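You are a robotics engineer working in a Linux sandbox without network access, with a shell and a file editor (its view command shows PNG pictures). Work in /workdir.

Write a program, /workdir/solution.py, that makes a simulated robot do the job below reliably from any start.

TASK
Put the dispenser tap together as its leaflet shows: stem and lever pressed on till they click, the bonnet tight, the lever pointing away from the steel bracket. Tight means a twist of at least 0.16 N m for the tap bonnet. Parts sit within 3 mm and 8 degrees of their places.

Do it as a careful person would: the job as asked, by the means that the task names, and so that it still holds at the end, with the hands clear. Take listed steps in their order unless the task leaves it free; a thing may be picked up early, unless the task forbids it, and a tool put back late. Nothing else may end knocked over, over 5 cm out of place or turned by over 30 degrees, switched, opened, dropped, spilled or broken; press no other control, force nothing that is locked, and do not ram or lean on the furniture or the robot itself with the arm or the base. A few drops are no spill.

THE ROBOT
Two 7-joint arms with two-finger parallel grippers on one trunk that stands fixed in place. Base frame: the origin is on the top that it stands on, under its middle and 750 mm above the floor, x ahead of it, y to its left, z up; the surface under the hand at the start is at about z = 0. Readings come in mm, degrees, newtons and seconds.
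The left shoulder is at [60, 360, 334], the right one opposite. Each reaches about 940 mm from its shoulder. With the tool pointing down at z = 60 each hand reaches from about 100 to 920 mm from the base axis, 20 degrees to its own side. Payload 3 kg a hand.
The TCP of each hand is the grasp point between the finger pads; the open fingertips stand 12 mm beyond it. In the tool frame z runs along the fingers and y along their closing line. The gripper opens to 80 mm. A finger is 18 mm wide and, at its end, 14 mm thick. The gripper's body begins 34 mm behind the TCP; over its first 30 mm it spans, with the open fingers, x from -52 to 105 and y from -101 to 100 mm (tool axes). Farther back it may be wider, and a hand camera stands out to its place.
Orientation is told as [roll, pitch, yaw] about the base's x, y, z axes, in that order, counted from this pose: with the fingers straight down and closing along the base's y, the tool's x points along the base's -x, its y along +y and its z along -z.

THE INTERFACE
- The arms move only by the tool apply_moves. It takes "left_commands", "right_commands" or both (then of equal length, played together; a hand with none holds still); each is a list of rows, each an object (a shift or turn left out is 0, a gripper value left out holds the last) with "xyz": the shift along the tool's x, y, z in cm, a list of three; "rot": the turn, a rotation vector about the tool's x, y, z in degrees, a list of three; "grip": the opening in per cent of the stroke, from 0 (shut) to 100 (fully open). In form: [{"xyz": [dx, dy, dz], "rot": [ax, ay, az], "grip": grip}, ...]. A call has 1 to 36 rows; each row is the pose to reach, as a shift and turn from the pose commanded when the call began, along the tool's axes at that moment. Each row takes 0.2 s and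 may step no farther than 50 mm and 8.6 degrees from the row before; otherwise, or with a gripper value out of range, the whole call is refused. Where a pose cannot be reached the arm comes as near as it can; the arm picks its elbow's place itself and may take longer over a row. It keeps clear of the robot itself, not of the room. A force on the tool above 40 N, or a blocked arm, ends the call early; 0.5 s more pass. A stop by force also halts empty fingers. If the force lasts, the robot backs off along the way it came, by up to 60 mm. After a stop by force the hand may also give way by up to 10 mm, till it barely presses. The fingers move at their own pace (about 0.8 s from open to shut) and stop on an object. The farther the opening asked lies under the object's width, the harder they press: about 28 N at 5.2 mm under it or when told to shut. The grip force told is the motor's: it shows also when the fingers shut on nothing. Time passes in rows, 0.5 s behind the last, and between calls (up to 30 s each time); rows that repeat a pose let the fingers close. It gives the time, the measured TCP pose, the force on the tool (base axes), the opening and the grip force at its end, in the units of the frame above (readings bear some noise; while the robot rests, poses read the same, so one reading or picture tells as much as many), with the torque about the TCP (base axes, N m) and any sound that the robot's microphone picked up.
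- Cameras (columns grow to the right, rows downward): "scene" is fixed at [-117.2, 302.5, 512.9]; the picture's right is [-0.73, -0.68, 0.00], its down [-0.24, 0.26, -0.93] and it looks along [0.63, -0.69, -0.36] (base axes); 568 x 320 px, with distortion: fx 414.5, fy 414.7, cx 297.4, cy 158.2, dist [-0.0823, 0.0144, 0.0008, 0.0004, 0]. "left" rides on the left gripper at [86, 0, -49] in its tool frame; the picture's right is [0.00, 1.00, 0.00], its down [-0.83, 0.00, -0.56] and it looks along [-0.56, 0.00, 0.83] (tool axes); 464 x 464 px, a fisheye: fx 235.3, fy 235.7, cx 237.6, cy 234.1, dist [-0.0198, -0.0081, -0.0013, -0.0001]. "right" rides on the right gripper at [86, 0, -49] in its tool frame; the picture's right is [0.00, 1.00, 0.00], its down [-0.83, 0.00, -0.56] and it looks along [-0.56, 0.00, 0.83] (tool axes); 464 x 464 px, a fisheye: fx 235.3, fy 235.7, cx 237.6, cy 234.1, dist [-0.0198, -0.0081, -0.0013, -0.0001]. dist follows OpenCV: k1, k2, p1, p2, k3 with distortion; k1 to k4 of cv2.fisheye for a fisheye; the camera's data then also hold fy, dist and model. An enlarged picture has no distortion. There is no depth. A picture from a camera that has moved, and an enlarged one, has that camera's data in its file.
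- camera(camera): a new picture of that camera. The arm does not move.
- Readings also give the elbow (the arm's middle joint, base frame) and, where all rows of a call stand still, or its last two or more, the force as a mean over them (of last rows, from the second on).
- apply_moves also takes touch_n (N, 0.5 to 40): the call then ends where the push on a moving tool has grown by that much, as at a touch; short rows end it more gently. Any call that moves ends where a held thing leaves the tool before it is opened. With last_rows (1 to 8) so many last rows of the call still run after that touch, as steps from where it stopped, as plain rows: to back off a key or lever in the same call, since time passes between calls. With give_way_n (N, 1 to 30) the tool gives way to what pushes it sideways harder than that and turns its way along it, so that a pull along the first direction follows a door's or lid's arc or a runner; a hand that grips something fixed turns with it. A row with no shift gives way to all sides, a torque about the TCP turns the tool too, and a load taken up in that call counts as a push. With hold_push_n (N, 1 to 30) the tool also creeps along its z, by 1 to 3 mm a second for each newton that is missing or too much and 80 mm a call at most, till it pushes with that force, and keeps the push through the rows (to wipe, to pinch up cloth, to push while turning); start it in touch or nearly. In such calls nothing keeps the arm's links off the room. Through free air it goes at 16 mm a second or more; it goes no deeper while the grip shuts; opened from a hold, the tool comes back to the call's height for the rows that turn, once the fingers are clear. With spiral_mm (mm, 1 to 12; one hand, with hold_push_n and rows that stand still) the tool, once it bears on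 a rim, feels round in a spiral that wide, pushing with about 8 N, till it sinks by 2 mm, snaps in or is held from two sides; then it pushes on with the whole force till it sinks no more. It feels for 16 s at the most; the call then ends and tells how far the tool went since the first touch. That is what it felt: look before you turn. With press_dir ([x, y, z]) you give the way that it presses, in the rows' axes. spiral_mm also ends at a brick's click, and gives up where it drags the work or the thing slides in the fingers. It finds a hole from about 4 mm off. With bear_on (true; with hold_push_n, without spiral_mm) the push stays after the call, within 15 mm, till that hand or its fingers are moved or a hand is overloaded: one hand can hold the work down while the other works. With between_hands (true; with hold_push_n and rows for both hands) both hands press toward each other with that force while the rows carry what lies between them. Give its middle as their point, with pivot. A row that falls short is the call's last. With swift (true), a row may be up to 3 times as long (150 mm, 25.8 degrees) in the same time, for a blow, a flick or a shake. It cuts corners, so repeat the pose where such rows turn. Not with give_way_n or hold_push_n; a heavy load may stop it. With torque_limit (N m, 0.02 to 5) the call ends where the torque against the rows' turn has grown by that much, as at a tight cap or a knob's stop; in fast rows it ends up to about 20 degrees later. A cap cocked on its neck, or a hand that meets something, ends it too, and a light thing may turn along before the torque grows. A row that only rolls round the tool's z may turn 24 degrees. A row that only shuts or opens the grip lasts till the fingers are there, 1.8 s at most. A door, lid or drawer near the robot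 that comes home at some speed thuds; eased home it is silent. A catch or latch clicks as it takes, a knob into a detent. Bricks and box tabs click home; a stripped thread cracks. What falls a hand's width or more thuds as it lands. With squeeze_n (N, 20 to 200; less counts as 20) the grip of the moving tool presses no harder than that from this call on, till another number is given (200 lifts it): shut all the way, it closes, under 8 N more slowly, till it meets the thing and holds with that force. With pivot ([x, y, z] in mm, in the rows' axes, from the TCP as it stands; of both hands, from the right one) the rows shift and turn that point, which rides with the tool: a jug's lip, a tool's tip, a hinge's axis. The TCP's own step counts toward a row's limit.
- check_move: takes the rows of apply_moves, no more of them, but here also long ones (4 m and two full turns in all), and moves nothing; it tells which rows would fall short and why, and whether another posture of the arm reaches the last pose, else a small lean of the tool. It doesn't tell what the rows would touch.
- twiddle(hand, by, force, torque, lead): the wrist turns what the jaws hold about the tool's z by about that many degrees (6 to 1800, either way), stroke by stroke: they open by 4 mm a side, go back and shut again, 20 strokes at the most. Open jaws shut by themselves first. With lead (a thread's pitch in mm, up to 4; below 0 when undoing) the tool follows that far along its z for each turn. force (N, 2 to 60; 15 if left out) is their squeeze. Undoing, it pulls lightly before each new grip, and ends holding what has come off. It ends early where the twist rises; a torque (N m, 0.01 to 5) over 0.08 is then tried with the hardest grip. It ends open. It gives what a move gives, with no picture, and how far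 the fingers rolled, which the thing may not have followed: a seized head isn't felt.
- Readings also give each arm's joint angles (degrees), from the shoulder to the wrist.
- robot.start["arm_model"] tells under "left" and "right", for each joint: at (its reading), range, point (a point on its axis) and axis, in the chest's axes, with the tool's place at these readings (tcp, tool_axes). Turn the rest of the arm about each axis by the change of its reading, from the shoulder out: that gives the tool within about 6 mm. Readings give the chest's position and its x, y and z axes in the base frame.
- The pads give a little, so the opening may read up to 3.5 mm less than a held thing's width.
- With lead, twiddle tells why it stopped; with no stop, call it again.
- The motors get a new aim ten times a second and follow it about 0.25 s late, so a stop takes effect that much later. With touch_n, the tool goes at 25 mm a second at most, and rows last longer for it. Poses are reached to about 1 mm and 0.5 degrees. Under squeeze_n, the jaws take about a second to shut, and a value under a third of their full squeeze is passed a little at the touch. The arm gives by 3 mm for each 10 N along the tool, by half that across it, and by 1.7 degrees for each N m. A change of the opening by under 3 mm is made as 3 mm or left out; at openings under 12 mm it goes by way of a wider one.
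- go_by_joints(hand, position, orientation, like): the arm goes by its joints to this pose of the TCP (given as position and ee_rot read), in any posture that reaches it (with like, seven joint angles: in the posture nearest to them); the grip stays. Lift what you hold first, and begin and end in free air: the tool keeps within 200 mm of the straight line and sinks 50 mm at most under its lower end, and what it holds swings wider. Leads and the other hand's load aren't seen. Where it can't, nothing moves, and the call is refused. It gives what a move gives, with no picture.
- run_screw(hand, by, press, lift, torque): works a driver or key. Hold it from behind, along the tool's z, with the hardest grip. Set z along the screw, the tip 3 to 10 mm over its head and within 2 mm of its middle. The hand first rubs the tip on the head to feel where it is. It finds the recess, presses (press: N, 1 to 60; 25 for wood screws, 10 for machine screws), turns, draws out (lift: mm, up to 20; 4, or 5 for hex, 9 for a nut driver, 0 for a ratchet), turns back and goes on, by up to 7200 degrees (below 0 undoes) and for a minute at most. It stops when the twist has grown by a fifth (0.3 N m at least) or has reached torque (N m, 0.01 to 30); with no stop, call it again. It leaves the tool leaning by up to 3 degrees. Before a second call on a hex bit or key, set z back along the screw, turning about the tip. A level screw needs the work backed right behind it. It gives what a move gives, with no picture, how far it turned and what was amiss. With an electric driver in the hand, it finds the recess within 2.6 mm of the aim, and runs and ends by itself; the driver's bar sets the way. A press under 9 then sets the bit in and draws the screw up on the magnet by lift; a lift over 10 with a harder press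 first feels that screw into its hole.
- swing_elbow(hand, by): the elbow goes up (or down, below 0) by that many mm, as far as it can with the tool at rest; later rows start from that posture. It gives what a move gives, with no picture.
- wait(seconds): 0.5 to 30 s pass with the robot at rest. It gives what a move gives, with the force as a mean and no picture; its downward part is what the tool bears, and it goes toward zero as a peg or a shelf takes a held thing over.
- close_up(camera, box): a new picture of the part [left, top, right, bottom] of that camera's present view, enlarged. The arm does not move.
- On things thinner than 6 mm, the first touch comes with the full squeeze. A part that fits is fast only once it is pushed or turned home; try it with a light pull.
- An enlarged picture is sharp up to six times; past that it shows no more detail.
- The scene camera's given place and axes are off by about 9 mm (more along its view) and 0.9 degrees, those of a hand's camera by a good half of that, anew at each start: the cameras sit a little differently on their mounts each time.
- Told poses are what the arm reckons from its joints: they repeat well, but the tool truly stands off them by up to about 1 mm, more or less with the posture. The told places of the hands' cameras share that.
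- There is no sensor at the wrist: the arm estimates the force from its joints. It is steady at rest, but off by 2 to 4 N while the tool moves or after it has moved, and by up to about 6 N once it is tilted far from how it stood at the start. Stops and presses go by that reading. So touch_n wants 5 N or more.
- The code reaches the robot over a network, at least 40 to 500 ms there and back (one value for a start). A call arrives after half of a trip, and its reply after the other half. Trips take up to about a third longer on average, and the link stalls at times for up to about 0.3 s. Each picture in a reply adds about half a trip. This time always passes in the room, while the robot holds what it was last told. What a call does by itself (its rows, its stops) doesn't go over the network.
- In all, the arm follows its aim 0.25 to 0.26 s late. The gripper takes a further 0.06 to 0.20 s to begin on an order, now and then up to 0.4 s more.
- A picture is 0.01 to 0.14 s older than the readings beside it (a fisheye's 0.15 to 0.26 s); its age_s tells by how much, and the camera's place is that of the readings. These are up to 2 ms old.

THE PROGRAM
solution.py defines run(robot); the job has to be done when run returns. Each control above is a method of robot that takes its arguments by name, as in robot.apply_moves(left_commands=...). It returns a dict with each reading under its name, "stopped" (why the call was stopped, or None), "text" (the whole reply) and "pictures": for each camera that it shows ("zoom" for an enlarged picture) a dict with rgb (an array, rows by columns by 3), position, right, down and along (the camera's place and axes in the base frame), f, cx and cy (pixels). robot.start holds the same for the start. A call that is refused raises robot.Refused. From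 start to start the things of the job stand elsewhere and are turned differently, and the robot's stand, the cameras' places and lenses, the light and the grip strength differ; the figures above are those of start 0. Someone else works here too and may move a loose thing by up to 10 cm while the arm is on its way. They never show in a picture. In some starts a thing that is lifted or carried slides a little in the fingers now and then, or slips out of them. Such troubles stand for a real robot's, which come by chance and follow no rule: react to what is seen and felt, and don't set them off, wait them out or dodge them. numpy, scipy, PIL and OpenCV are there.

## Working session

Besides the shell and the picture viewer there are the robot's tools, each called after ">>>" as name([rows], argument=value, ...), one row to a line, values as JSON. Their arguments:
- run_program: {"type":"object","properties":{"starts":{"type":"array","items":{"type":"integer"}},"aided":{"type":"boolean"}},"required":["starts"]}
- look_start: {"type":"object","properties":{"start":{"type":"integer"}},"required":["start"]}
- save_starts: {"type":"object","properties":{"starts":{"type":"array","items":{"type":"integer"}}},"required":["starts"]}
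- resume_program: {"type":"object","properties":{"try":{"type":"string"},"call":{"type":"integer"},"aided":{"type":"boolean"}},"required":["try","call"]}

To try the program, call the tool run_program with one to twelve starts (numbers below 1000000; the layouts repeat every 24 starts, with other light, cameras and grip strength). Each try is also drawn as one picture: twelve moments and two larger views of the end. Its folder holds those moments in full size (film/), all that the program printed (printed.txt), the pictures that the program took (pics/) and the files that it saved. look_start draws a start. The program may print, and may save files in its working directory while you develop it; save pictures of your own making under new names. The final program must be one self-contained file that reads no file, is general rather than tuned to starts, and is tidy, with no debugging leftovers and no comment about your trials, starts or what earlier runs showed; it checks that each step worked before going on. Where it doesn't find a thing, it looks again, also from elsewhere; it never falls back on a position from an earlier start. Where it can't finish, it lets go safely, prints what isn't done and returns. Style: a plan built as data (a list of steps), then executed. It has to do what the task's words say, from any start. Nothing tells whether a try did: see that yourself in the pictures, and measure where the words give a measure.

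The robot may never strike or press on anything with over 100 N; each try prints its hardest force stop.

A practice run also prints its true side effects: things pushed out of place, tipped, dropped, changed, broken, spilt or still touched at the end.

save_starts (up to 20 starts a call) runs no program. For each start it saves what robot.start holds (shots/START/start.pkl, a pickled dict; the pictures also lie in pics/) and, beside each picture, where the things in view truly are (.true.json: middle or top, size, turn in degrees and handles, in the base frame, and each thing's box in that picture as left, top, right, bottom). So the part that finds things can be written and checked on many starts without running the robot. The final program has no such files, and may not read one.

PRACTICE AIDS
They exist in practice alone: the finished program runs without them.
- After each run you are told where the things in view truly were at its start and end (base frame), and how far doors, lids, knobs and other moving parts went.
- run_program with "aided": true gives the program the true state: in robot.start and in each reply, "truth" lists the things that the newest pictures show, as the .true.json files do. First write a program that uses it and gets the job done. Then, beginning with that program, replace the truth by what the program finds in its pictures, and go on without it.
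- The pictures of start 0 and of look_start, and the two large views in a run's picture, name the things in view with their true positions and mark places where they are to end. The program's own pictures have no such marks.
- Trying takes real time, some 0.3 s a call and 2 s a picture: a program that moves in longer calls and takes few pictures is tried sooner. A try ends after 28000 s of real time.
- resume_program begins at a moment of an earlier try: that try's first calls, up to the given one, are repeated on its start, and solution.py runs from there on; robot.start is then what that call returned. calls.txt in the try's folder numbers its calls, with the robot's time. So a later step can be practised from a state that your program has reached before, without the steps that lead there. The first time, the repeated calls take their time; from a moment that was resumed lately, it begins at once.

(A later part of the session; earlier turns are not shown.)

```bash
cd /workdir && cat src/g_arm.py src/h_eye.py src/i_survey.py
```

```text
# ---------------------------------------------------------------- moving the arm

DOWN = np.diag([-1.0, 1, -1])


def tool_axes(roll, pitch, yaw):
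    return Rotation.from_euler("xyz", [roll, pitch, yaw], degrees=True).as_matrix() @ DOWN


class Arm:
    """The right arm: its latest readings, the pose that it was last told and its moves."""

    def __init__(self, robot):
        self.robot = robot
        self.note(robot.start)

    def note(self, reply, aim=None):
        self.tool = pose(reply["right_position"], tool_axes(*reply["right_ee_rot"]))
        self.joints = np.array(reply["right_joint angles"])
        self.force = np.array(reply["right_wrist_force"])
        self.torque = np.array(reply["right_torque"])
        self.opening = reply["right_opening"]
        self.stopped, self.text = reply["stopped"], reply["text"]
        self.aim = self.tool if aim is None or self.stopped else aim

    def play(self, tools, opening=None, **options):
        steps = [inverse(self.aim) @ tool for tool in tools]
        grip = {} if opening is None else {"grip": float(np.clip(opening / 0.8, 0, 100))}
        rows = [{"xyz": (s[:3, 3] / 10).tolist(), "rot": turn_of(s[:3, :3]).tolist(), **grip} for s in steps]
        self.note(self.robot.apply_moves(right_commands=rows, **options), None if "hold_push_n" in options else tools[-1])

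    def move(self, goal, step=12.0, **options):
        """Goes straight to the pose, step mm to a row."""
        step = max(step, np.linalg.norm(goal[:3, 3] - self.aim[:3, 3]) / 32)
        self.play(between(self.aim, goal, step, 5) + [goal] * 2, **options)

    def shift(self, by, step=6.0, **options):
        self.move(shifted(self.aim, by), step, **options)

    def settle(self, goal):
        """Goes to the pose and corrects what is left over."""
        self.move(nudged(self.aim, difference(self.tool, goal)), 6)
        for _ in range(3):
            left = difference(self.tool, goal)
            if abs(left).max() < 0.3:
                break
            self.move(nudged(self.aim, 0.6 * left))

    def open(self, opening, **options):
        self.play([self.aim] * 2, opening, **options)

    def take_posture(self, joints):
        tool = tool_at(joints)
        orientation = Rotation.from_matrix(tool[:3, :3] @ DOWN).as_euler("xyz", degrees=True)
        self.note(self.robot.go_by_joints(hand="right", position=tool[:3, 3].tolist(),
                                          orientation=orientation.tolist(), like=joints.tolist()), tool)


# ---------------------------------------------------------------- the hand's camera

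class Pads:
    """The edges of the finger pads that the camera sees, as a model in the tool's frame."""

    LINES = np.array([((6.73, 2.04, 11.05), (7.2, 8.54, 10.84)), ((-8.82, 1.01, -5.55), (-8.71, 7.01, -5.75)),
                      ((8.89, 9.48, -5), (8.77, 9.49, 8)), ((7.51, 8.05, -6.11), (-7.5, 8.08, -6.11)),
                      ((-8.71, 0.06, -5.5), (-8.6, 0, -1.01))])

    def seen(self, view, frame):
        runs = (self.LINES[:, 1] - self.LINES[:, 0]).repeat(10, axis=0)
        points = np.linspace(self.LINES[:, 0], self.LINES[:, 1], 10, axis=1).reshape(-1, 3) + Y * view.opening / 2
        points, runs = (np.vstack([a, a * (1, -1, 1)]) for a in (points, runs))
        shown = view.frames(carry(frame, points))
        return points[shown], unit(runs[shown]), np.linalg.norm(runs[shown], axis=1) / 9


def aimed(place, target, yaw):
    """The tool's pose that has the camera at the place, looking at the target, its picture's foot toward yaw."""
    along = unit(np.subtract(target, place))
    right = unit(np.cross(heading(yaw), along))
    return pose(place, np.c_[right, np.cross(along, right), along]) @ inverse(MOUNT)


class Eye:
    """Takes pictures with the right hand's camera and keeps the estimate of how it is mounted."""

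    def __init__(self, robot, arm):
        self.robot, self.arm, self.mount = robot, arm, MOUNT
        self.lens = View(robot.start["pictures"]["right"], np.eye(4), 80, np.eye(4))

    def view(self, picture):
        axes = np.c_[picture["right"], picture["down"], picture["along"]] @ MOUNT[:3, :3].T
        tool = pose(self.arm.tool[:3, 3], Rotation.from_matrix(axes).as_matrix())
        return View(picture, tool, self.arm.opening, self.mount)

    def wide(self):
        return self.view(self.robot.camera(camera="right")["pictures"]["right"])

    def patch(self, middle, half):
        """An enlarged picture of a square of sight lines, given by their slopes to the camera's axis."""
        corners = box(middle[0] + half * np.array([-1, 1]), middle[1] + half * np.array([-1, 1]), [1])
        u, v = self.lens.project(corners).T.reshape(2, 2, 2)
        last = len(self.lens.rgb) - 1
        left, top = np.clip([u[0].max(), v[:, 0].max()], 0, last - 24)
        right, bottom = np.clip([u[1].min(), v[:, 1].min()], [left + 24, top + 24], last)
        reply = self.robot.close_up(camera="right", box=[int(round(a)) for a in (left, top, right, bottom)])
        return self.view(reply["pictures"]["zoom"])

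    def close(self, points, border):
        """An enlarged picture of the points, with a border of so many mm."""
        points = carry(inverse(self.arm.tool @ self.mount), points)
        depth = np.maximum(points[:, 2:], 20)
        slopes = np.clip(points[:, :2] / depth, -1.3, 1.3)
        low, high = (slopes - border / depth).min(0), (slopes + border / depth).max(0)
        return self.patch((low + high) / 2, max((high - low).max() / 2, 0.17))

    def place_by_pads(self, views):
        """Finds where the camera sits from pictures of the fingers; gives the share of their edges that fits."""
        local = [View(view.picture, np.eye(4), view.opening, MOUNT) for view in views]
        sight = unit(-MOUNT[:3, 3])
        sideways = grid(9, 0.9) @ np.array([Y, np.cross(sight, Y), sight])
        found = search(Pads(), local, [pose(sight * d) for d in range(-21, 22, 2)], sideways, 0.9, 4)
        frame, support = max((fit(Pads(), local, f, springs(20, 20, 20, 0.01, 0.01, 0.01), [2, 1.2, 0.8, 0.5, 0.4])
                              for f in found), key=lambda result: result[1])
        self.mount = inverse(frame) @ MOUNT
        return support


# ---------------------------------------------------------------- surveying the table

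# Where the camera stands, what it looks at, and how it is turned.
STATIONS = (((290, -240, 400), (330, -340, 0), 25), ((270, -350, 400), (330, -440, 0), -20),
            ((450, -380, 400), (340, -400, 0), 0))
TILES, TILE_HALF = list(itertools.product((-0.62, 0, 0.62), (-0.35, 0.27))), 0.36
# Maps of the table have one cell to the millimetre, rows along x and columns along y.
MAP_CORNER, MAP_SIZE = np.array([60, -820]), (600, 860)


def map_points(height, step=1):
    x, y = np.meshgrid(*[c + np.arange(0, n, step) for c, n in zip(MAP_CORNER, MAP_SIZE)], indexing="ij")
    return np.dstack([x, y, np.full(x.shape, height)]).astype(float)


def enlarged(coarse):
    """A map of every fifth cell, drawn out to all cells."""
    cells = (map_points(0)[..., 1::-1] - MAP_CORNER[::-1]) / 5
    return sample(coarse.astype(np.float32), cells)


def cell_of(points):
    return np.round(np.asarray(points)[..., :2] - MAP_CORNER).astype(int)


class Station:
    """The pictures from one standpoint, and the map of the table that they give.

    colours are logarithms, zero for the table's middle tone.
    """

    def __init__(self, wide, tiles):
        self.wide, self.tiles = wide, tiles
        points = map_points(0, 5)
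        pixels = wide.project(points)
        coarse = sample(wide.rgb, pixels) + 1.0
        total, weight = sample(wide.rgb, enlarged(pixels)).astype(np.float32) / 10, np.full(MAP_SIZE, 0.1, np.float32)
        for tile in tiles:
            pixels, inside = tile.project(points), tile.frames(points)
            if inside.sum() > 100:
                gain = np.median(coarse[inside] / (sample(tile.rgb, pixels)[inside] + 1.0), axis=0)
                pixels = enlarged(np.clip(pixels, -500, 1000))
                share = np.clip(np.minimum(pixels, len(tile.rgb) - 1 - pixels).min(2), 0, 40)
                total += sample(tile.rgb, pixels) * (share[..., None] * gain).astype(np.float32)
                weight += share
        shown = wide.shows(points.reshape(-1, 3)).reshape(points.shape[:2])
        self.shown = enlarged(ndimage.binary_erosion(shown, iterations=3, border_value=1)) > 0.99
        sharp = np.log(total / weight[..., None] + 8)
        self.colours = cv2.GaussianBlur(sharp, (0, 0), 1)
        self.texture = np.clip(abs((sharp - self.colours).mean(2)) / 0.06 - 0.3, 0, 1)
        self.colours -= np.median(self.colours[self.shown & (weight > 1)], axis=0)
        slope = np.linalg.norm([cv2.Sobel(self.colours, cv2.CV_32F, *d) / 8 for d in ((1, 0), (0, 1))], axis=(0, 3))
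        self.edges = np.clip(slope / 0.04 - 0.5, 0, 1)
        self.open = self.shown.copy()

    def shadow(self, points, height=0.0):
        """Where the points show on the map of the level at that height."""
        eye = self.wide.eye
        return eye + (points - eye) * (eye[2] - height) / np.maximum(eye[2] - points[:, 2:], 30)

    def cover(self, clouds, frame, border):
        """The cells of the map that convex solids hide."""
        mask = np.zeros(MAP_SIZE, np.uint8)
        for cloud in clouds:
            cells = cell_of(self.shadow(carry(frame, cloud)))[:, ::-1]
            cv2.fillConvexPoly(mask, cv2.convexHull(cells.astype(np.int32)), 1)
        return cv2.dilate(mask, cv2.getStructuringElement(cv2.MORPH_ELLIPSE, (2 * border + 1,) * 2)) > 0

    def block(self, clouds, frame, border):
        self.open &= ~self.cover(clouds, frame, border)

    def mute(self, model, frame):
        """Weakens a known thing's edges in the map."""
        mask = np.zeros(MAP_SIZE, np.uint8)
        for row, column in cell_of(self.shadow(carry(frame, model.seen(self.wide, frame)[0]))):
            cv2.circle(mask, (int(column), int(row)), 3, 1, -1)
        self.texture[mask > 0] *= 0.5

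    def cue(self, part):
        """Where the map has the look of the part."""
        red, green, blue = np.moveaxis(self.colours, 2, 0)
        if part is CUP:
            return red - green > 0.4
        if part is LEVER:
            return blue - red > 0.6
        if part is STEM:
            around = cv2.morphologyEx(green, cv2.MORPH_CLOSE, np.ones((25, 25), np.uint8))
            return np.clip((around - green) / 0.4 - 0.5, 0, 1) * (abs(red - blue) < 0.3) * cv2.blur(self.edges, (9, 9))
        if part is BONNET:
            around = cv2.morphologyEx(blue, cv2.MORPH_OPEN, np.ones((51, 51), np.uint8))
            return np.clip((blue - around) / 0.3 - 0.5, 0, 1) * (abs(red - blue) < 0.3) * (cv2.blur(self.edges, (15, 15)) > 0.1)
        return self.texture

    def tiles_of(self, points):
        return [tile for tile in self.tiles if tile.frames(points).any()]

    def best_tile(self, point):
        return min(self.tiles, key=lambda tile: abs(tile.project(point) - len(tile.rgb) / 2).max())


def blend(maps, masks):
    """The mean of one map from each station, over those that see a cell; what only one sees counts half."""
    return (np.array(maps) * masks).sum(0) / np.maximum(np.sum(masks, axis=0), 2)


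def best_line(evidence, slopes, length):
    """The best stretch of that length nearly along the map's rows: mean evidence, middle cell, slope."""
    rows, columns = evidence.shape
    best = []
    for slope in slopes:
        shear = np.array([[1, 0, 0], [slope, 1, -slope * columns / 2]])
        sheared = cv2.warpAffine(evidence.astype(np.float32), shear, (columns, rows),
                                 flags=cv2.INTER_LINEAR | cv2.WARP_INVERSE_MAP)
        means = cv2.blur(sheared, (length, 1), borderType=cv2.BORDER_CONSTANT)
        row, column = np.unravel_index(means.argmax(), means.shape)
        best.append((means.max(), np.array([row + slope * (column - columns / 2), column]), slope))
    return max(best, key=lambda line: line[0])


def find_wall(stations):
    """The pose of the wall on the right: origin on its foot, y into the room."""
    def dark_line(station):
        grey = cv2.GaussianBlur(station.colours.mean(2), (0, 0), sigmaX=1, sigmaY=4)
        return np.clip((np.roll(grey, 6, 1) + np.roll(grey, -6, 1) - 2 * grey) / 0.12, 0, 1)

    evidence = blend([dark_line(s) for s in stations], [s.shown for s in stations])[:, :int(SHOULDER[1] - 100 - MAP_CORNER[1])]
    strength, cell, slope = best_line(evidence.T, np.arange(-0.2, 0.2, 0.005), 400)
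    if strength < 0.35:
        raise Failed("the wall's foot is not to be seen")
    return pose([*(cell[::-1] + MAP_CORNER), 0], turn(Z * np.degrees(np.arctan(slope))))


def find_leaflet(stations):
    """The pose of the leaflet that stands behind the work."""
    def brightening(station):
        grey = cv2.GaussianBlur(station.colours[..., 0], (0, 0), sigmaX=4, sigmaY=1)
        return np.clip((np.roll(grey, -2, 0) - np.maximum(np.roll(grey, 2, 0), np.roll(grey, 5, 0))) / 0.12, 0, 1)

    evidence = blend([brightening(s) for s in stations], [s.shown for s in stations])
    evidence[:300] = 0
    strength, cell, slope = best_line(evidence, np.arange(-0.5, 0.5, 0.008), 420)
    if strength < 0.25:
        raise Failed("the leaflet's foot is not to be seen")
    frame = pose([*(cell + MAP_CORNER), 0], turn(-Z * np.degrees(np.arctan(slope))))
    views = [s.wide for s in stations]
    frame, = search(LEAFLET, views, [frame], np.outer(np.arange(-40, 41, 2), frame[:3, 1]), 2.5, 1)
    return fit(LEAFLET, views, frame, springs(2, 10, 0.1, 0.1, 0.1, 0.5), [6, 4, 3])[0]


def last(result):
    return result[-1]


def peaks(cue, count, apart, least):
    """Places on the table where a map is highest."""
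    cue, found = cue.copy(), []
    while len(found) < count and cue.max() > least:
        cell = np.unravel_index(cue.argmax(), cue.shape)
        found.append(np.r_[cell + MAP_CORNER, 0.0])
        cv2.circle(cue, (int(cell[1]), int(cell[0])), apart, 0, -1)
    return found


def wood_patches(stations):
    """The corners of a rectangle round each wooden thing."""
    warmth = blend([s.colours[..., :2].mean(2) - s.colours[..., 2] > 0.25 for s in stations], [s.shown for s in stations])
    wood = cv2.morphologyEx((warmth > 0.45).astype(np.uint8), cv2.MORPH_OPEN, np.ones((9, 9), np.uint8))
    outlines = cv2.findContours(wood, cv2.RETR_EXTERNAL, cv2.CHAIN_APPROX_SIMPLE)[0]
    return [np.c_[cv2.boxPoints(cv2.minAreaRect(o))[:, ::-1] + MAP_CORNER, np.zeros(4)]
            for o in outlines if cv2.contourArea(o) > 2500]


def fit_board(stations, corners):
    """The pose of the parts board in a wooden patch, and the share of its edges that fits."""
    long = max(corners[1] - corners[0], corners[2] - corners[1], key=np.linalg.norm)
    views = [tile for s in stations for tile in s.tiles_of(np.vstack([corners, corners.mean(0)]))]
    guesses = [pose(corners.mean(0), turn(Z * (yaw_of(long) + by))) for by in (-6, 0, 6)]
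    stiffness = springs(9, 9, 2, 0.5, 0.5, 5)
    frame, _ = fit(BOARD, views, search(BOARD, views, guesses, grid(24, 3), 3, 1)[0], stiffness, [6, 4, 2])
    return max((fit(BOARD, views, spun(frame, side), stiffness, [2, 1.5, 1]) for side in (0, 180)), key=last)


def find_tap(stations, patches):
    """The pose of the tap's body on its bracket, and the pictures that show it."""
    woods = [np.vstack([corners, corners + 25 * Z]) for corners in patches]
    busy = blend([s.edges for s in stations], [s.open & ~s.cover(woods, np.eye(4), 10) for s in stations])
    busy = cv2.GaussianBlur(busy, (0, 0), 18)
    for place in peaks(busy, 4, 60, 0.02):
        views = [s.best_tile(place + 30 * Z) for s in stations]
        guesses = search(TAP, views, [pose(place, turn(Z * yaw)) for yaw in range(0, 360, 10)], grid(42, 3), 3, 3)
        frame, support = max((fit(TAP, views, g, springs(9, 9, 3, 0.3, 0.3, 9), [5, 3, 2, 1.5, 1]) for g in guesses), key=last)
        if support > 0.3:
            return frame, [tile for s in stations for tile in s.tiles_of(carry(frame, TAP.points))]
    raise Failed("the tap's body is not to be seen")


def calibrate(mount, tap, tap_views, pad_views):
    """Refines the camera's mount and the tap's pose together, from pictures of the tap and of the fingers."""
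    def through(view, thing):
        return view.camera @ inverse(view.tool @ thing[0]) @ thing[1]

    sightings = [(v, TAP, lambda m, t, v=v: through(v, (m, t))) for v in tap_views]
    sightings += [(v, Pads(), lambda m, t, v=v: through(v, (m, v.tool))) for v in pad_views]
    (mount, tap), _ = adjust(sightings, [mount, tap], springs(9, 9, 9, 0.7, 0.7, 0.7, 9, 9, 0.3, 0.05, 0.05, 3),
                                   [3, 2, 1.5, 1, 1, 0.7, 0.5], [mount, pose(tap[:3, 3] * (1, 1, 0), turn(Z * yaw_of(tap[:3, 0])))])
    return mount, tap


def fit_part(part, views, guess, reach, tilt):
    """Fits a lying part, letting its slant change by about tilt degrees."""
    stiffness = springs(9, 9, max(tilt / 3, 0.15), tilt, tilt, 30)
    return fit(part.shape, views, guess, stiffness, [reach, 2, 1.3, 1, 0.7, 0.7], part.middle)


def or_leaning(part, views, frame, support):
    """The fit of a part at rest, or, where that is poor, the fit of a leaning one if it is clearly better."""
    if support > part.sure:
        return frame, support
    leaning_frame, leaning_support = fit_part(part, views, fit_part(part, views, frame, 4, 30)[0], 2, 30)
    return max((frame, support), (leaning_frame, leaning_support - 0.08), key=last)


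def locate_resting(part, views, place, levels, up):
    """The likeliest pose of a part that lies near the place with that side up, and how well it fits."""
    guesses = [frame for level in levels for frame in part.resting(up, range(0, 360, 12), (*place[:2], level))]
    guesses = search(part.shape, views, guesses, grid(15, 1.5), 1.5, 4)
    return or_leaning(part, views, *max((fit_part(part, views, g, 3, 0.2) for g in guesses), key=last))


def locate_any(part, views, place, levels):
    """The same for a part that has fallen over or leans on something."""
    heights = np.arange(0, levels[-1] - levels[0] + 8, 3.5)
    slants = [np.eye(3)] if part.round else [turn(Z * roll) for roll in range(0, 360, 20)]
    guesses = [part.lying(turn(Z * yaw) @ turn(Y * tilt) @ slant, (*place[:2], levels[0]))
               for tilt in range(0, 181, 18) for slant in slants
               for yaw in np.linspace(0, 360, int(20 * np.sin(np.radians(tilt))) + 1, endpoint=False)]
    guesses = search(part.shape, views, guesses, grid(12.5, 2.5, heights), 2.5, 90)
    guesses = search(part.shape, views, guesses, grid(2.4, 1.2, (-2.4, -1.2, 0, 1.2, 2.4)), 1.2, 10)
    frame, support = max((fit_part(part, views, g, 5, 15) for g in guesses), key=last)
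    found = [locate_resting(part, views, place, levels, up) for up in part.rests]
    return max([found[0], (frame, support - 0.08)] + [(f, s - 0.04) for f, s in found[1:]], key=last)


def fit_held(part, view, guess, grip, lifted):
    """The pose of a part between the fingers, and how well it fits.

    One picture tells little of distance. So, if it has moved at all, a lifted part is taken to have slid downward,
    and one that still lies on the table along it; either may have swivelled.
    """
    closing = view.tool[:3, 1]
    guess = shifted(guess, -closing * ((carry(guess, grip.point) - view.tool[:3, 3]) @ closing))
    point, down = carry(guess, grip.point), unit(closing * closing[2] - Z)
    way = down if lifted else np.cross(closing, down)
    outer = np.kron(np.eye(2), np.c_[np.cross(closing, way), closing, way])

    def attempt(start):
        moved = np.linalg.norm(carry(start, grip.point) - point) + np.linalg.norm(difference(guess, start)[3:]) / 3
        stiffness = outer @ springs(0.2 + moved / 8, 1, 3, part.sway, part.sway, part.sway) @ outer.T
        frame, support = fit(part.shape, [view], start, stiffness, [2, 1.3, 1, 0.7, 0.5, 0.5], grip.point)
        return part.unspun(frame, guess), support - (0.03 + moved / 100 if moved > 0.01 else 0) / min(part.sway, 1) ** 0.5

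    swivels = [turn(by * closing) for by in range(-36, 37, 6)] if lifted or part.round else [turn(by * Z) for by in range(-16, 17, 4)]
    slides = np.outer(np.arange(-8, 12), way)
    starts = [guess] + search(part.shape, [view], [guess], slides, 1, 1)
    starts += search(part.shape, [view], [pivoted(guess, point, axes) for axes in swivels], slides, 1, 3)
    return max(map(attempt, starts), key=last)


class World:
    """What stands on the table: the obstacles and the poses of the loose parts."""

    def __init__(self):
        self.tap, self.board, self.fixed, self.places, self.seated = None, None, [], {}, []

    def read_room(self, stations):
        """Finds the wall and the leaflet; gives the wooden patches between them."""
        wall, leaflet = find_wall(stations), find_leaflet(stations)
        self.fixed = [Solid([box((-400, 1400), (-1400, 900), (-200, 0))]),
                      Solid([box((-900, 900), (-300, 0), (0, 1500))], wall, 1.5),
                      Solid([LEAFLET_BULK], leaflet, 3), Solid([TRUNK])]
        for station in stations:
            station.block([LEAFLET_BULK], leaflet, 8)
            station.block([box((-900, 900), (-900, 0), [0])], wall, 5)
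            station.block([lathe((90, 0), (75, 250)) + SHOULDER * (1, 1, 0), TRUNK], np.eye(4), 12)
        return wood_patches(stations)

    def read(self, stations):
        """Finds all that can have moved."""
        boards = [(None, 0.35)]
        for corners in self.read_room(stations):
            if corners[:, 1].min() < self.tap[1, 3] + 60:
                boards.append(fit_board(stations, corners))
                continue
            x, y, _ = corners.min(0)
            other_kit = [box((x, 900), (y, 900), (0, 140)), box((x - 40, 900), (y + 110, 900), (0, 280))]
            self.fixed.append(Solid(other_kit, margin=5))
            for station in stations:
                station.block(other_kit[:1], np.eye(4), 10)
        self.board = max(boards, key=last)[0]
        self.fixed.append(Solid(TAP_BULK, self.tap, 1.5))
        if self.board is not None:
            self.fixed.append(Solid([BOARD.clouds[0], *PEGS], self.board, 0.5))
        self.read_parts(stations)

    def levels(self, place):
        """The heights that a part near that place may lie on."""
        if self.board is None:
            return [0.0]
        outside = (abs(carry(inverse(self.board), place)) - BOARD.points.max(0))[:2].max()
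        return [level for level, possible in ((0.0, outside > -22), (BOARD_TOP, outside < 22)) if possible]

    def blockers(self, but=None):
        things = [(TAP, self.tap), (BOARD, self.board)] + [(p.shape, frame) for p, frame in self.places.items() if p is not but]
        return [(shape, frame) for shape, frame in things if frame is not None]

    def solids(self, but=None):
        return self.fixed + [Solid(part.bulk, frame, 1) for part, frame in self.places.items() if part is not but]

    def in_tap(self, height):
        """A part's pose on the tap's axis; its x, the lever's paddle, points away from the bracket."""
        return spun(shifted(self.tap, height * Z), 180)

    def read_parts(self, stations):
        """Finds as many of the loose parts as it can, the most striking first."""
        self.places = {part: self.places[part] for part in self.seated}
        for station in stations:
            station.block(TAP_BULK[:4], self.tap, 3)
            station.mute(TAP, self.tap)
            if self.board is not None:
                station.mute(BOARD, self.board)
        for part in self.seated + [part for part in (LEVER, CUP, STEM, BONNET, SPRING) if part not in self.seated]:
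            frame = self.places[part] if part in self.seated else self.find(part, stations)
            if frame is not None:
                self.places[part] = frame
                for station in stations:
                    station.block(part.bulk, frame, 4)

    def find(self, part, stations):
        cue = blend([s.cue(part) for s in stations], [s.open for s in stations])
        cue = cv2.GaussianBlur(cue, (0, 0), part.radius / 2)
        eye = np.mean([s.wide.eye for s in stations], axis=0)
        places = [place + (eye - place) * (np.mean(self.levels(place)) + 9) / eye[2]
                  for place in peaks(cue, 4, int(part.radius) + 8, max(0.6 * cue.max(), 0.05))]
        for usual, least in ((True, part.sure), (False, part.sure - 0.15)):
            for place in places:
                views = [s.best_tile(place) for s in stations]
                for view in views:
                    view.blockers[1:] = self.blockers()
                frame, support = (locate_resting(part, views, place, self.levels(place), part.rests[0]) if usual
                                  else locate_any(part, views, place, self.levels(place)))
                if support > least:
                    return frame
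        return None
```

```bash
cd /workdir && cat src/j_plan.py src/k_hand.py
```

```text
# ---------------------------------------------------------------- planning grips and ways

HOVER, TRAVEL_GAP = 45.0, 18.0
# Costs: of setting a part down to grip it anew, and of a plan that is good enough to look no further.
REGRIP, FAIR = 8.0, 14.0
# How far off its middle the hand may take a part, which one finger then sweeps along the table.
SWEEPS = (0, -12, 12, -22, 22)
NOTHING = (np.inf, None)


def first(pair):
    return pair[0]


def cheapest(options, price, slack=0.0):
    """The best, give or take the slack, of rising (least cost, option) pairs; price gives the further cost and outcome."""
    best = NOTHING
    for least, option in options:
        if least + slack >= best[0]:
            break
        further, result = price(option)
        if least + further < best[0]:
            best = (least + further, result)
    return best


def joint_cost(path, near=None):
    """For each posture, a cost for being near a joint's limit, and far from the other posture."""
    ease = np.minimum(np.minimum(joint_room(path), 171 - path[:, 3]), 20)
    change = 0 if near is None else np.maximum(abs(path - near).max(1) - 60, 0) / 60
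    return np.where(ease > 3.5, 25 / np.maximum(ease, 1) - 1.25, np.inf) + change


def room_cost(solids, path):
    room = np.minimum(links_gap(solids, path), 25)
    return np.where(room > 0, 30 / (np.maximum(room, 0) + 5) - 1, np.inf)


def posture_for(solids, tools, near):
    """The cost of the handiest posture from which the arm can follow the tool poses, and that posture."""
    found = postures(tools[-1], 5)
    found = found[joint_cost(found) < np.inf]
    if not len(found):
        return NOTHING
    costs = joint_cost(found, near) + room_cost(solids, found)

    def price(index):
        path = np.vstack([found[index], *follow(found[index], tools[-2::-1])])
        strain = joint_cost(path) + room_cost(solids, path)
        return strain.max() - strain[0] + max(abs(np.diff(path, axis=0)).max(initial=0) - 8, 0), path[-1]

    return cheapest([(costs[i], i) for i in np.argsort(costs)[:18:3]], price, 0.7)


class Reach:
    """A way for the hand to come down to a pose: against which direction, from which posture and how far open."""

    def __init__(self, goal, up, joints, opening):
        self.goal, self.up, self.joints, self.opening = goal, up, joints, opening

    def above(self, height=HOVER):
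        return shifted(self.goal, self.up * height)


def descent(tool, up, heights):
    return [shifted(tool, up * height) for height in heights]


def way_in(solids, tool, ups, width, passing, give):
    """The cost, goal, direction and opening for bringing the hand to the pose, short by up to give where it must be.

    width is the opening on the part, passing the least that gets past it.
    """
    for play in (10, 5):
        opening = min(passing + play, 80)
        closing = np.linspace(width, opening, int((opening - width) / 24) + 2)
        lifts = np.linspace(0, give, 13)
        lifts = lifts[HAND_CORNERS.gaps(solids, descent(tool, ups[0], lifts), opening, 1) >= SLIT]
        goals = (shifted(tool, ups[0] * lift) for lift in lifts)
        goal = next((g for g in goals if FINE_HAND.gaps(solids, [g], closing, 1).min() >= SLIT), None)
        if goal is None or opening < passing + 4:
            continue
        rooms = [FINE_HAND.gaps(solids, descent(goal, up, (4, 10, 18, 30, HOVER)), opening, 4) for up in ups]
        room, up = max(((r.min() + r[-1] / 4 - 1, up) for r, up in zip(rooms, ups) if r.min() >= SLIT), key=first, default=(-9, None))
        if room > (2 if play > 5 else -9):
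            return (10 - play) / 3 + 1.5 * (4 - room) + 2 * (goal - tool)[2, 3] / give, (goal, up, opening)
    return NOTHING


def spins(part, frame):
    """The poses that are the same to a part."""
    if not part.round:
        return frame[None]
    upright = abs(frame[2, 2]) > 0.995
    angles = yaw_of(frame[0 if upright else 2, :3]) + np.arange(0, 360, 7.5 if upright else 15)
    frames = np.tile(frame, (len(angles), 1, 1))
    frames[:, :3, :3] = frame[:3, :3] @ about(2, np.radians(angles))
    return frames


def holds(frames, grip):
    """Those of a lying part's poses in which the grip comes from above, and a cost for the hand's slant in each."""
    rises = np.clip(frames[:, 2, :3] @ grip.tool[:3, :3], -1, 1)
    lean, skew = np.degrees(np.arccos(-rises[:, 2])), np.degrees(np.arcsin(abs(rises[:, 1])))
    fit_ = (lean < 62) & (skew < 42)
    return frames[fit_], (lean / 20 + skew / 8)[fit_]


def free_places(solids, tap, near):
    """A few places on the bare table with much room round them, each with a cost."""
    places = box(np.arange(240, 521, 20), tap[1, 3] + np.arange(-260, 161, 20), [0])
    room = gap(solids, places[:, None] + 10 * Z, enough=100)
    costs = ((100 - room) / 10 + np.maximum(350 - np.linalg.norm((places - SHOULDER)[:, :2], axis=1), 0) / 25
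             + np.linalg.norm(places - near, axis=1) / 200)
    found = []
    for index in np.argsort(costs):
        if room[index] > 40 and len(found) < 3 and all(np.linalg.norm(places[index] - p) > 70 for _, p in found):
            found.append((costs[index] - costs.min(), places[index]))
    return found


class Planner:
    """Plans how to get one part into the tap. Each plan is a cost and an outcome; spoilt tool poses cost more."""

    def __init__(self, world, part, near, spoilt):
        self.world, self.part, self.near, self.spoilt = world, part, near, spoilt
        self.solids = world.solids(but=part)
        self.fitting, self.setting_down, self.from_rest = map(functools.cache, (self.fitting, self.setting_down, self.from_rest))
        self.rests = [(cost + 3 * rank, rank, frame)
                      for cost, place in free_places(self.solids[1:], world.tap, tool_at(near)[:3, 3])
                      for rank, up in enumerate(part.rests) for frame in part.resting(up, range(0, 360, 30), place)]

    def reach(self, tool, ups, width, passing, give):
        cost, way = way_in(self.solids, tool, ups, width, passing, give)
        if way is None:
            return NOTHING
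        goal, up, opening = way
        strain, joints = posture_for(self.solids, descent(goal, up, np.linspace(HOVER, 0, 4)), self.near)
        alike = [np.linalg.norm(difference(goal, other) / (12, 12, 12, 25, 25, 25)) < 1 for other in self.spoilt]
        return cost + strain + 8 * sum(alike), Reach(goal, up, joints, opening)

    def on_table(self, frame, grip, tool, give):
        """The reach for a lying part: from straight above or along the fingers."""
        ups = [unit(Z - tool[:3, 1] * tool[2, 1]), -tool[:3, 2]]
        ups = ups if angle(*ups) > 8 else ups[:1]
        tools = [t for up in ups for t in descent(tool, up, range(0, 25, 4))]
        local = carry_each(np.array([inverse(t) @ frame for t in tools]), self.part.skin)
        passing = 2 * abs(local[(abs(local[..., 0]) < 11) & (local[..., 2] < 13.5), 1]).max(initial=0)
        return self.reach(tool, ups, grip.width, max(passing, grip.width), give)

    def at_tap(self, tools, width, give):
        """The reach for the handiest of some tool poses over the tap."""
        costs = [joint_cost(postures(tool, 8), self.near).min(initial=np.inf) for tool in tools]
        return cheapest([(costs[i], i) for i in np.argsort(costs)],
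                        lambda i: shifted_cost(self.reach(tools[i], [Z], width, width, give), -costs[i]), 3)

    def fitting(self, grip):
        """The reach that puts the part, held in that grip, into the tap."""
        tools = spins(self.part, self.world.in_tap(self.part.landing))[::2] @ grip.tool
        if grip.rough or angle(tools[0][:3, 2], -Z) > 100 or abs(tools[0][2, 1]) > 0.7:
            return NOTHING
        low_camera = max(45 - carry(tools[0], MOUNT[:3, 3])[2] + tools[0][2, 3], 0) / 10
        return shifted_cost(self.at_tap(tools, grip.width, max(self.part.fall, 0.1)), low_camera)

    def from_rest(self, index):
        """The cost of going on from one of the places of rest."""
        _, rank, frame = self.rests[index]
        return min(self.pick(frame, self.fitting, FAIR)[0], 30 + 10 * rank)

    def setting_down(self, grip):
        """The pose in which to lay the part down from that grip, and the reach for it."""
        def price(option):
            index, frame = option
            cost, reach = self.on_table(frame, grip, frame @ grip.tool, 3)
            return NOTHING if cost == np.inf else (cost + self.from_rest(index), (frame, reach))

        options = [(REGRIP + cost + slant, (index, same)) for index, (cost, _, frame) in enumerate(self.rests)
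                   for same, slant in zip(*holds(spins(self.part, frame)[::2], grip))]
        return cheapest(sorted(options, key=first), price, FAIR)

    def candidates(self, frame, grips, sweeps, limit):
        """The ways to grip a lying part that the hand may have room for, the cheapest first."""
        frames, rows = spins(self.part, frame), []
        for grip in grips:
            sames, slants = holds(frames, grip)
            for twist, sweep in itertools.product(grip.twists, sweeps) if len(sames) else ():
                points, tools = carry_each(sames, grip.point[None])[:, 0], sames @ grip.tool
                axes = about(2, np.radians(twist))
                tools[:, :3, :3], tools[:, :3, 3] = axes @ tools[:, :3, :3], points + (tools[:, :3, 3] - points) @ axes.T
                tools[:, :3, 3] += sweep * tools[:, :3, 1]
                costs = grip.cost + slants + abs(twist) / 6 + (4 + abs(sweep) / 4 if sweep else 0)
                rows += [(cost, (same, grip, tool, sweep)) for cost, same, tool in zip(costs, sames, tools)
                         if cost < limit and (not sweep or abs(tool[2, 1]) < 0.06)]
        rows.sort(key=first)
        for start in range(0, len(rows), 200):
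            some = rows[start:start + 200]
            for hand in (HAND_CORNERS, COARSE_HAND):
                tools = [shifted(tool, grip.give * Z) for _, (_, grip, tool, _) in some]
                openings = [grip.width + 2 * abs(sweep) + 5 for _, (_, grip, _, sweep) in some]
                some = list(itertools.compress(some, hand.gaps(self.solids, tools, openings, 1) >= SLIT)) if some else []
            yield from some

    def pick(self, frame, onward, limit=np.inf):
        """The part's pose, the grip and the reach for picking it up; onward plans the grip's use."""
        direct, known = onward == self.fitting, {}

        def price(option):
            same, grip, tool, sweep = option
            swept = carry(same, self.part.skin) + np.linspace(2 * Z, 2 * Z + sweep * tool[:3, 1], 5)[1:, None]
            if known.get(grip) == np.inf or sweep and gap(self.solids, swept, enough=1).min() < 0:
                return NOTHING
            cost, reach = self.on_table(same, grip, tool, grip.give)
            if cost < np.inf:
                known[grip] = onward(grip)[0]
            return cost + known.get(grip, 0), (same, grip.like(grip.tool, rough=True) if sweep else grip, reach)

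        grips = [grip for grip in self.part.grips if not (direct and grip.rough)]
        on_bare_table = carry(frame, self.part.skin)[:, 2].min() < 1.5 and carry(frame, self.part.middle)[2] < 13
        sweeps = SWEEPS if on_bare_table and not direct else SWEEPS[:1]
        return cheapest(self.candidates(frame, grips, sweeps, limit), price, 4 if direct else FAIR + REGRIP)

    def best_pick(self, frame):
        direct = self.pick(frame, self.fitting)
        return direct if direct[0] < FAIR + REGRIP else min(direct, self.pick(frame, self.setting_down), key=first)


def shifted_cost(plan, by):
    return plan[0] + by, plan[1]


def route(solids, start, goal, opening, load):
    """Postures that lead from one to the other while the arm, and the points of its load, keep clear."""
    def gaps(path):
        tools = tool_at(path)
        least = np.minimum(links_gap(solids, path) + 10, COARSE_HAND.gaps(solids, tools, opening, TRAVEL_GAP))
        return np.minimum(least, gap(solids, carry_each(tools, load), enough=TRAVEL_GAP)) if len(load) else least

    def farthest(a, b):
        """The last posture on the way from a to b up to which all is clear."""
        path = np.linspace(a, b, int(abs(b - a).max() / 2.5) + 2)
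        needed = np.minimum((slack + 0.25 * abs(path[:, None] - ends).max(2)).min(1), TRAVEL_GAP)
        for k in range(1, len(path), 8):
            blocked = np.flatnonzero(gaps(path[k:k + 8]) < needed[k:k + 8])
            if len(blocked):
                return path[k + blocked[0] - 1]
        return b

    def grow(tree, target):
        way = min(tree, key=lambda way: np.linalg.norm((way[-1] - target) * (1, 1, 1, 1, 0.6, 0.6, 0.4)))
        reached = farthest(way[-1], target)
        if reached is not target:
            reached = way[-1] + 0.8 * (reached - way[-1])
        tree.append(way + [reached])
        return tree[-1]

    ends = np.array([start, goal])
    slack = np.minimum(gaps(ends) - 1.5, 8)
    chance, trees = np.random.default_rng(0), ([[start]], [[goal]])
    ways = [start], grow(trees[1], start)
    for count in range(1500):
        if ways[0][-1] is ways[1][-1]:
            way, steps = ways[0] + ways[1][-2::-1], [start]
            while steps[-1] is not goal:
                after = next(i for i, posture in enumerate(way) if posture is steps[-1]) + 1
                steps.append(next((p for p in way[:after:-1] if farthest(steps[-1], p) is p), way[after]))
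            return steps[1:]
        side = count % 2
        via = ends[side] + chance.uniform() ** 2 * (ends[1 - side] - ends[side]) + chance.normal(0, min(10 + count / 6, 60), 7)
        way = grow(trees[side], np.clip(via, JOINT_RANGE[:, 0] + 6, JOINT_RANGE[:, 1] - 6))
        ways = (way, grow(trees[1 - side], way[-1]))[::1 - 2 * side]
    raise Failed("there is no clear way for the arm")


# ---------------------------------------------------------------- looking, picking and placing

class Worker:
    """The right arm with its camera, its picture of the table and what it holds."""

    def __init__(self, robot):
        self.robot, self.arm, self.world = robot, Arm(robot), World()
        self.eye = Eye(robot, self.arm)
        self.part, self.grip = None, None

    def travel(self, joints):
        """Takes the arm to a posture by a way that is clear."""
        points, room = hand_points(self.arm.opening)
        if self.part is not None:
            held = carry(inverse(self.grip.tool), self.part.skin)
            points, room = np.vstack([points, held]), np.r_[room, np.zeros(len(held))]
        for goal in route(self.world.solids(), self.arm.joints, joints, points, room):
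            start = self.arm.joints
            for posture in np.linspace(start, goal, int(abs(goal - start).max() / 45) + 2)[1:]:
                self.arm.take_posture(posture)
                if self.arm.stopped:
                    raise Failed("the arm met something on its way")

    def stand_at(self, station):
        found = postures(aimed(*station))
        found = found[(abs(found[:, 0]) < 90) & (abs(found[:, 2]) < 90)]
        joints = found[abs(link_frames(found)[:, 3, 1, 3] - SHOULDER[1] - 20).argmin()]
        self.travel(joints) if self.world.fixed else self.arm.take_posture(joints)

    def pictures_from(self, station):
        self.stand_at(station)
        return self.eye.wide(), [self.eye.patch(middle, TILE_HALF) for middle in TILES]

    def pads_view(self):
        side = self.arm.opening / 2 + 10
        return self.eye.close(carry(self.arm.tool, box((-9, 9), (-side, side), (-6, 12))), 6)

    def first_survey(self):
        """Finds the tap and, with its help, the true seat of the camera; then all else."""
        pads = []
        for opening in (30, 80):
            self.arm.open(opening)
            pads.append(self.pads_view())
        pictures = []
        for station in STATIONS:
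            pictures.append(self.pictures_from(station))
            pads.append(self.pads_view())
        views = pads + [view for wide, tiles in pictures for view in [wide, *tiles]]
        if self.eye.place_by_pads(pads) < 0.35:
            raise Failed("the fingers do not show as they should")
        for view in views:
            view.set_mount(self.eye.mount)
        stations = [Station(*p) for p in pictures]
        tap, tap_views = find_tap(stations, self.world.read_room(stations))
        self.eye.mount, self.world.tap = calibrate(self.eye.mount, tap, tap_views, pads)
        for view in views:
            view.set_mount(self.eye.mount)
        self.world.read([Station(*p) for p in pictures])

    def survey(self):
        self.arm.open(80)
        self.world.read([Station(*self.pictures_from(station)) for station in STATIONS])

    def view_of(self, points, border, but):
        view = self.eye.close(points, border)
        view.blockers += self.world.blockers(but)
        return view

    def look_closely(self, part):
        """The pose of a lying part, from a close picture, or None if it is not where it was."""
        frame = self.world.places[part]
        middle = carry(frame, part.middle)
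        views = [self.view_of(carry(frame, part.skin), 12, part)]
        guesses = [pivoted(frame, middle, turn(by * Z)) for by in (0, -8, 8)]
        guesses = search(part.shape, views, guesses, grid(6, 1), 1, 2)
        frame, support = max((fit_part(part, views, g, 2, 1.5) for g in guesses), key=last)
        frame, support = or_leaning(part, views, frame, support)
        return frame if support > part.sure - 0.15 else None

    def follow_part(self, part, reach):
        """Moves the reach along with the part as a close look finds it; False if that is too far."""
        before, after = self.world.places[part], self.look_closely(part)
        if after is None:
            del self.world.places[part]
            return False
        self.world.places[part] = after
        shift = carry(after, part.middle) - carry(before, part.middle)
        axes = swing(before[:3, 2], after[:3, 2]) if part.round else after[:3, :3] @ before[:3, :3].T
        if np.linalg.norm(shift) > 5 or np.linalg.norm(turn_of(axes)) > 9:
            return False
        yawed = turn(Z * turn_of(axes)[2])
        reach.goal, reach.hover = (shifted(pivoted(tool, carry(before, part.middle), yawed), shift)
                                   for tool in (reach.goal, reach.hover))
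        return True

    def grasp(self, part, grip, reach):
        """Comes down on the part, grips it and lifts it."""
        arm = self.arm
        arm.open(reach.opening)
        self.travel(reach.joints)
        if not self.follow_part(part, reach):
            raise Failed(f"the {part.name} is not where it was")
        arm.move(reach.hover)
        arm.move(nudged(reach.goal, difference(reach.goal, reach.hover) * 20 / HOVER))
        if not self.follow_part(part, reach):
            arm.move(reach.hover)
            raise Failed(f"the {part.name} is not where it was")
        arm.settle(nudged(reach.goal, difference(reach.goal, reach.hover) * 18 / HOVER))
        arm.move(reach.goal, 3, touch_n=7)
        arm.open(grip.width - part.squeeze if part.squeeze else 0)
        self.part, self.grip = part, grip.like(inverse(self.world.places.pop(part)) @ arm.tool)
        arm.move(reach.hover, 6)

    def look_at_held(self):
        """Measures how the part sits in the fingers; gives the picture."""
        part, tool = self.part, self.arm.tool
        frame = tool @ inverse(self.grip.tool)
        view = self.view_of(carry(frame, part.skin), 12, part)
        frame, support = fit_held(part, view, frame, self.grip)
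        self.grip = self.grip.like(inverse(frame) @ tool)
        return support
```

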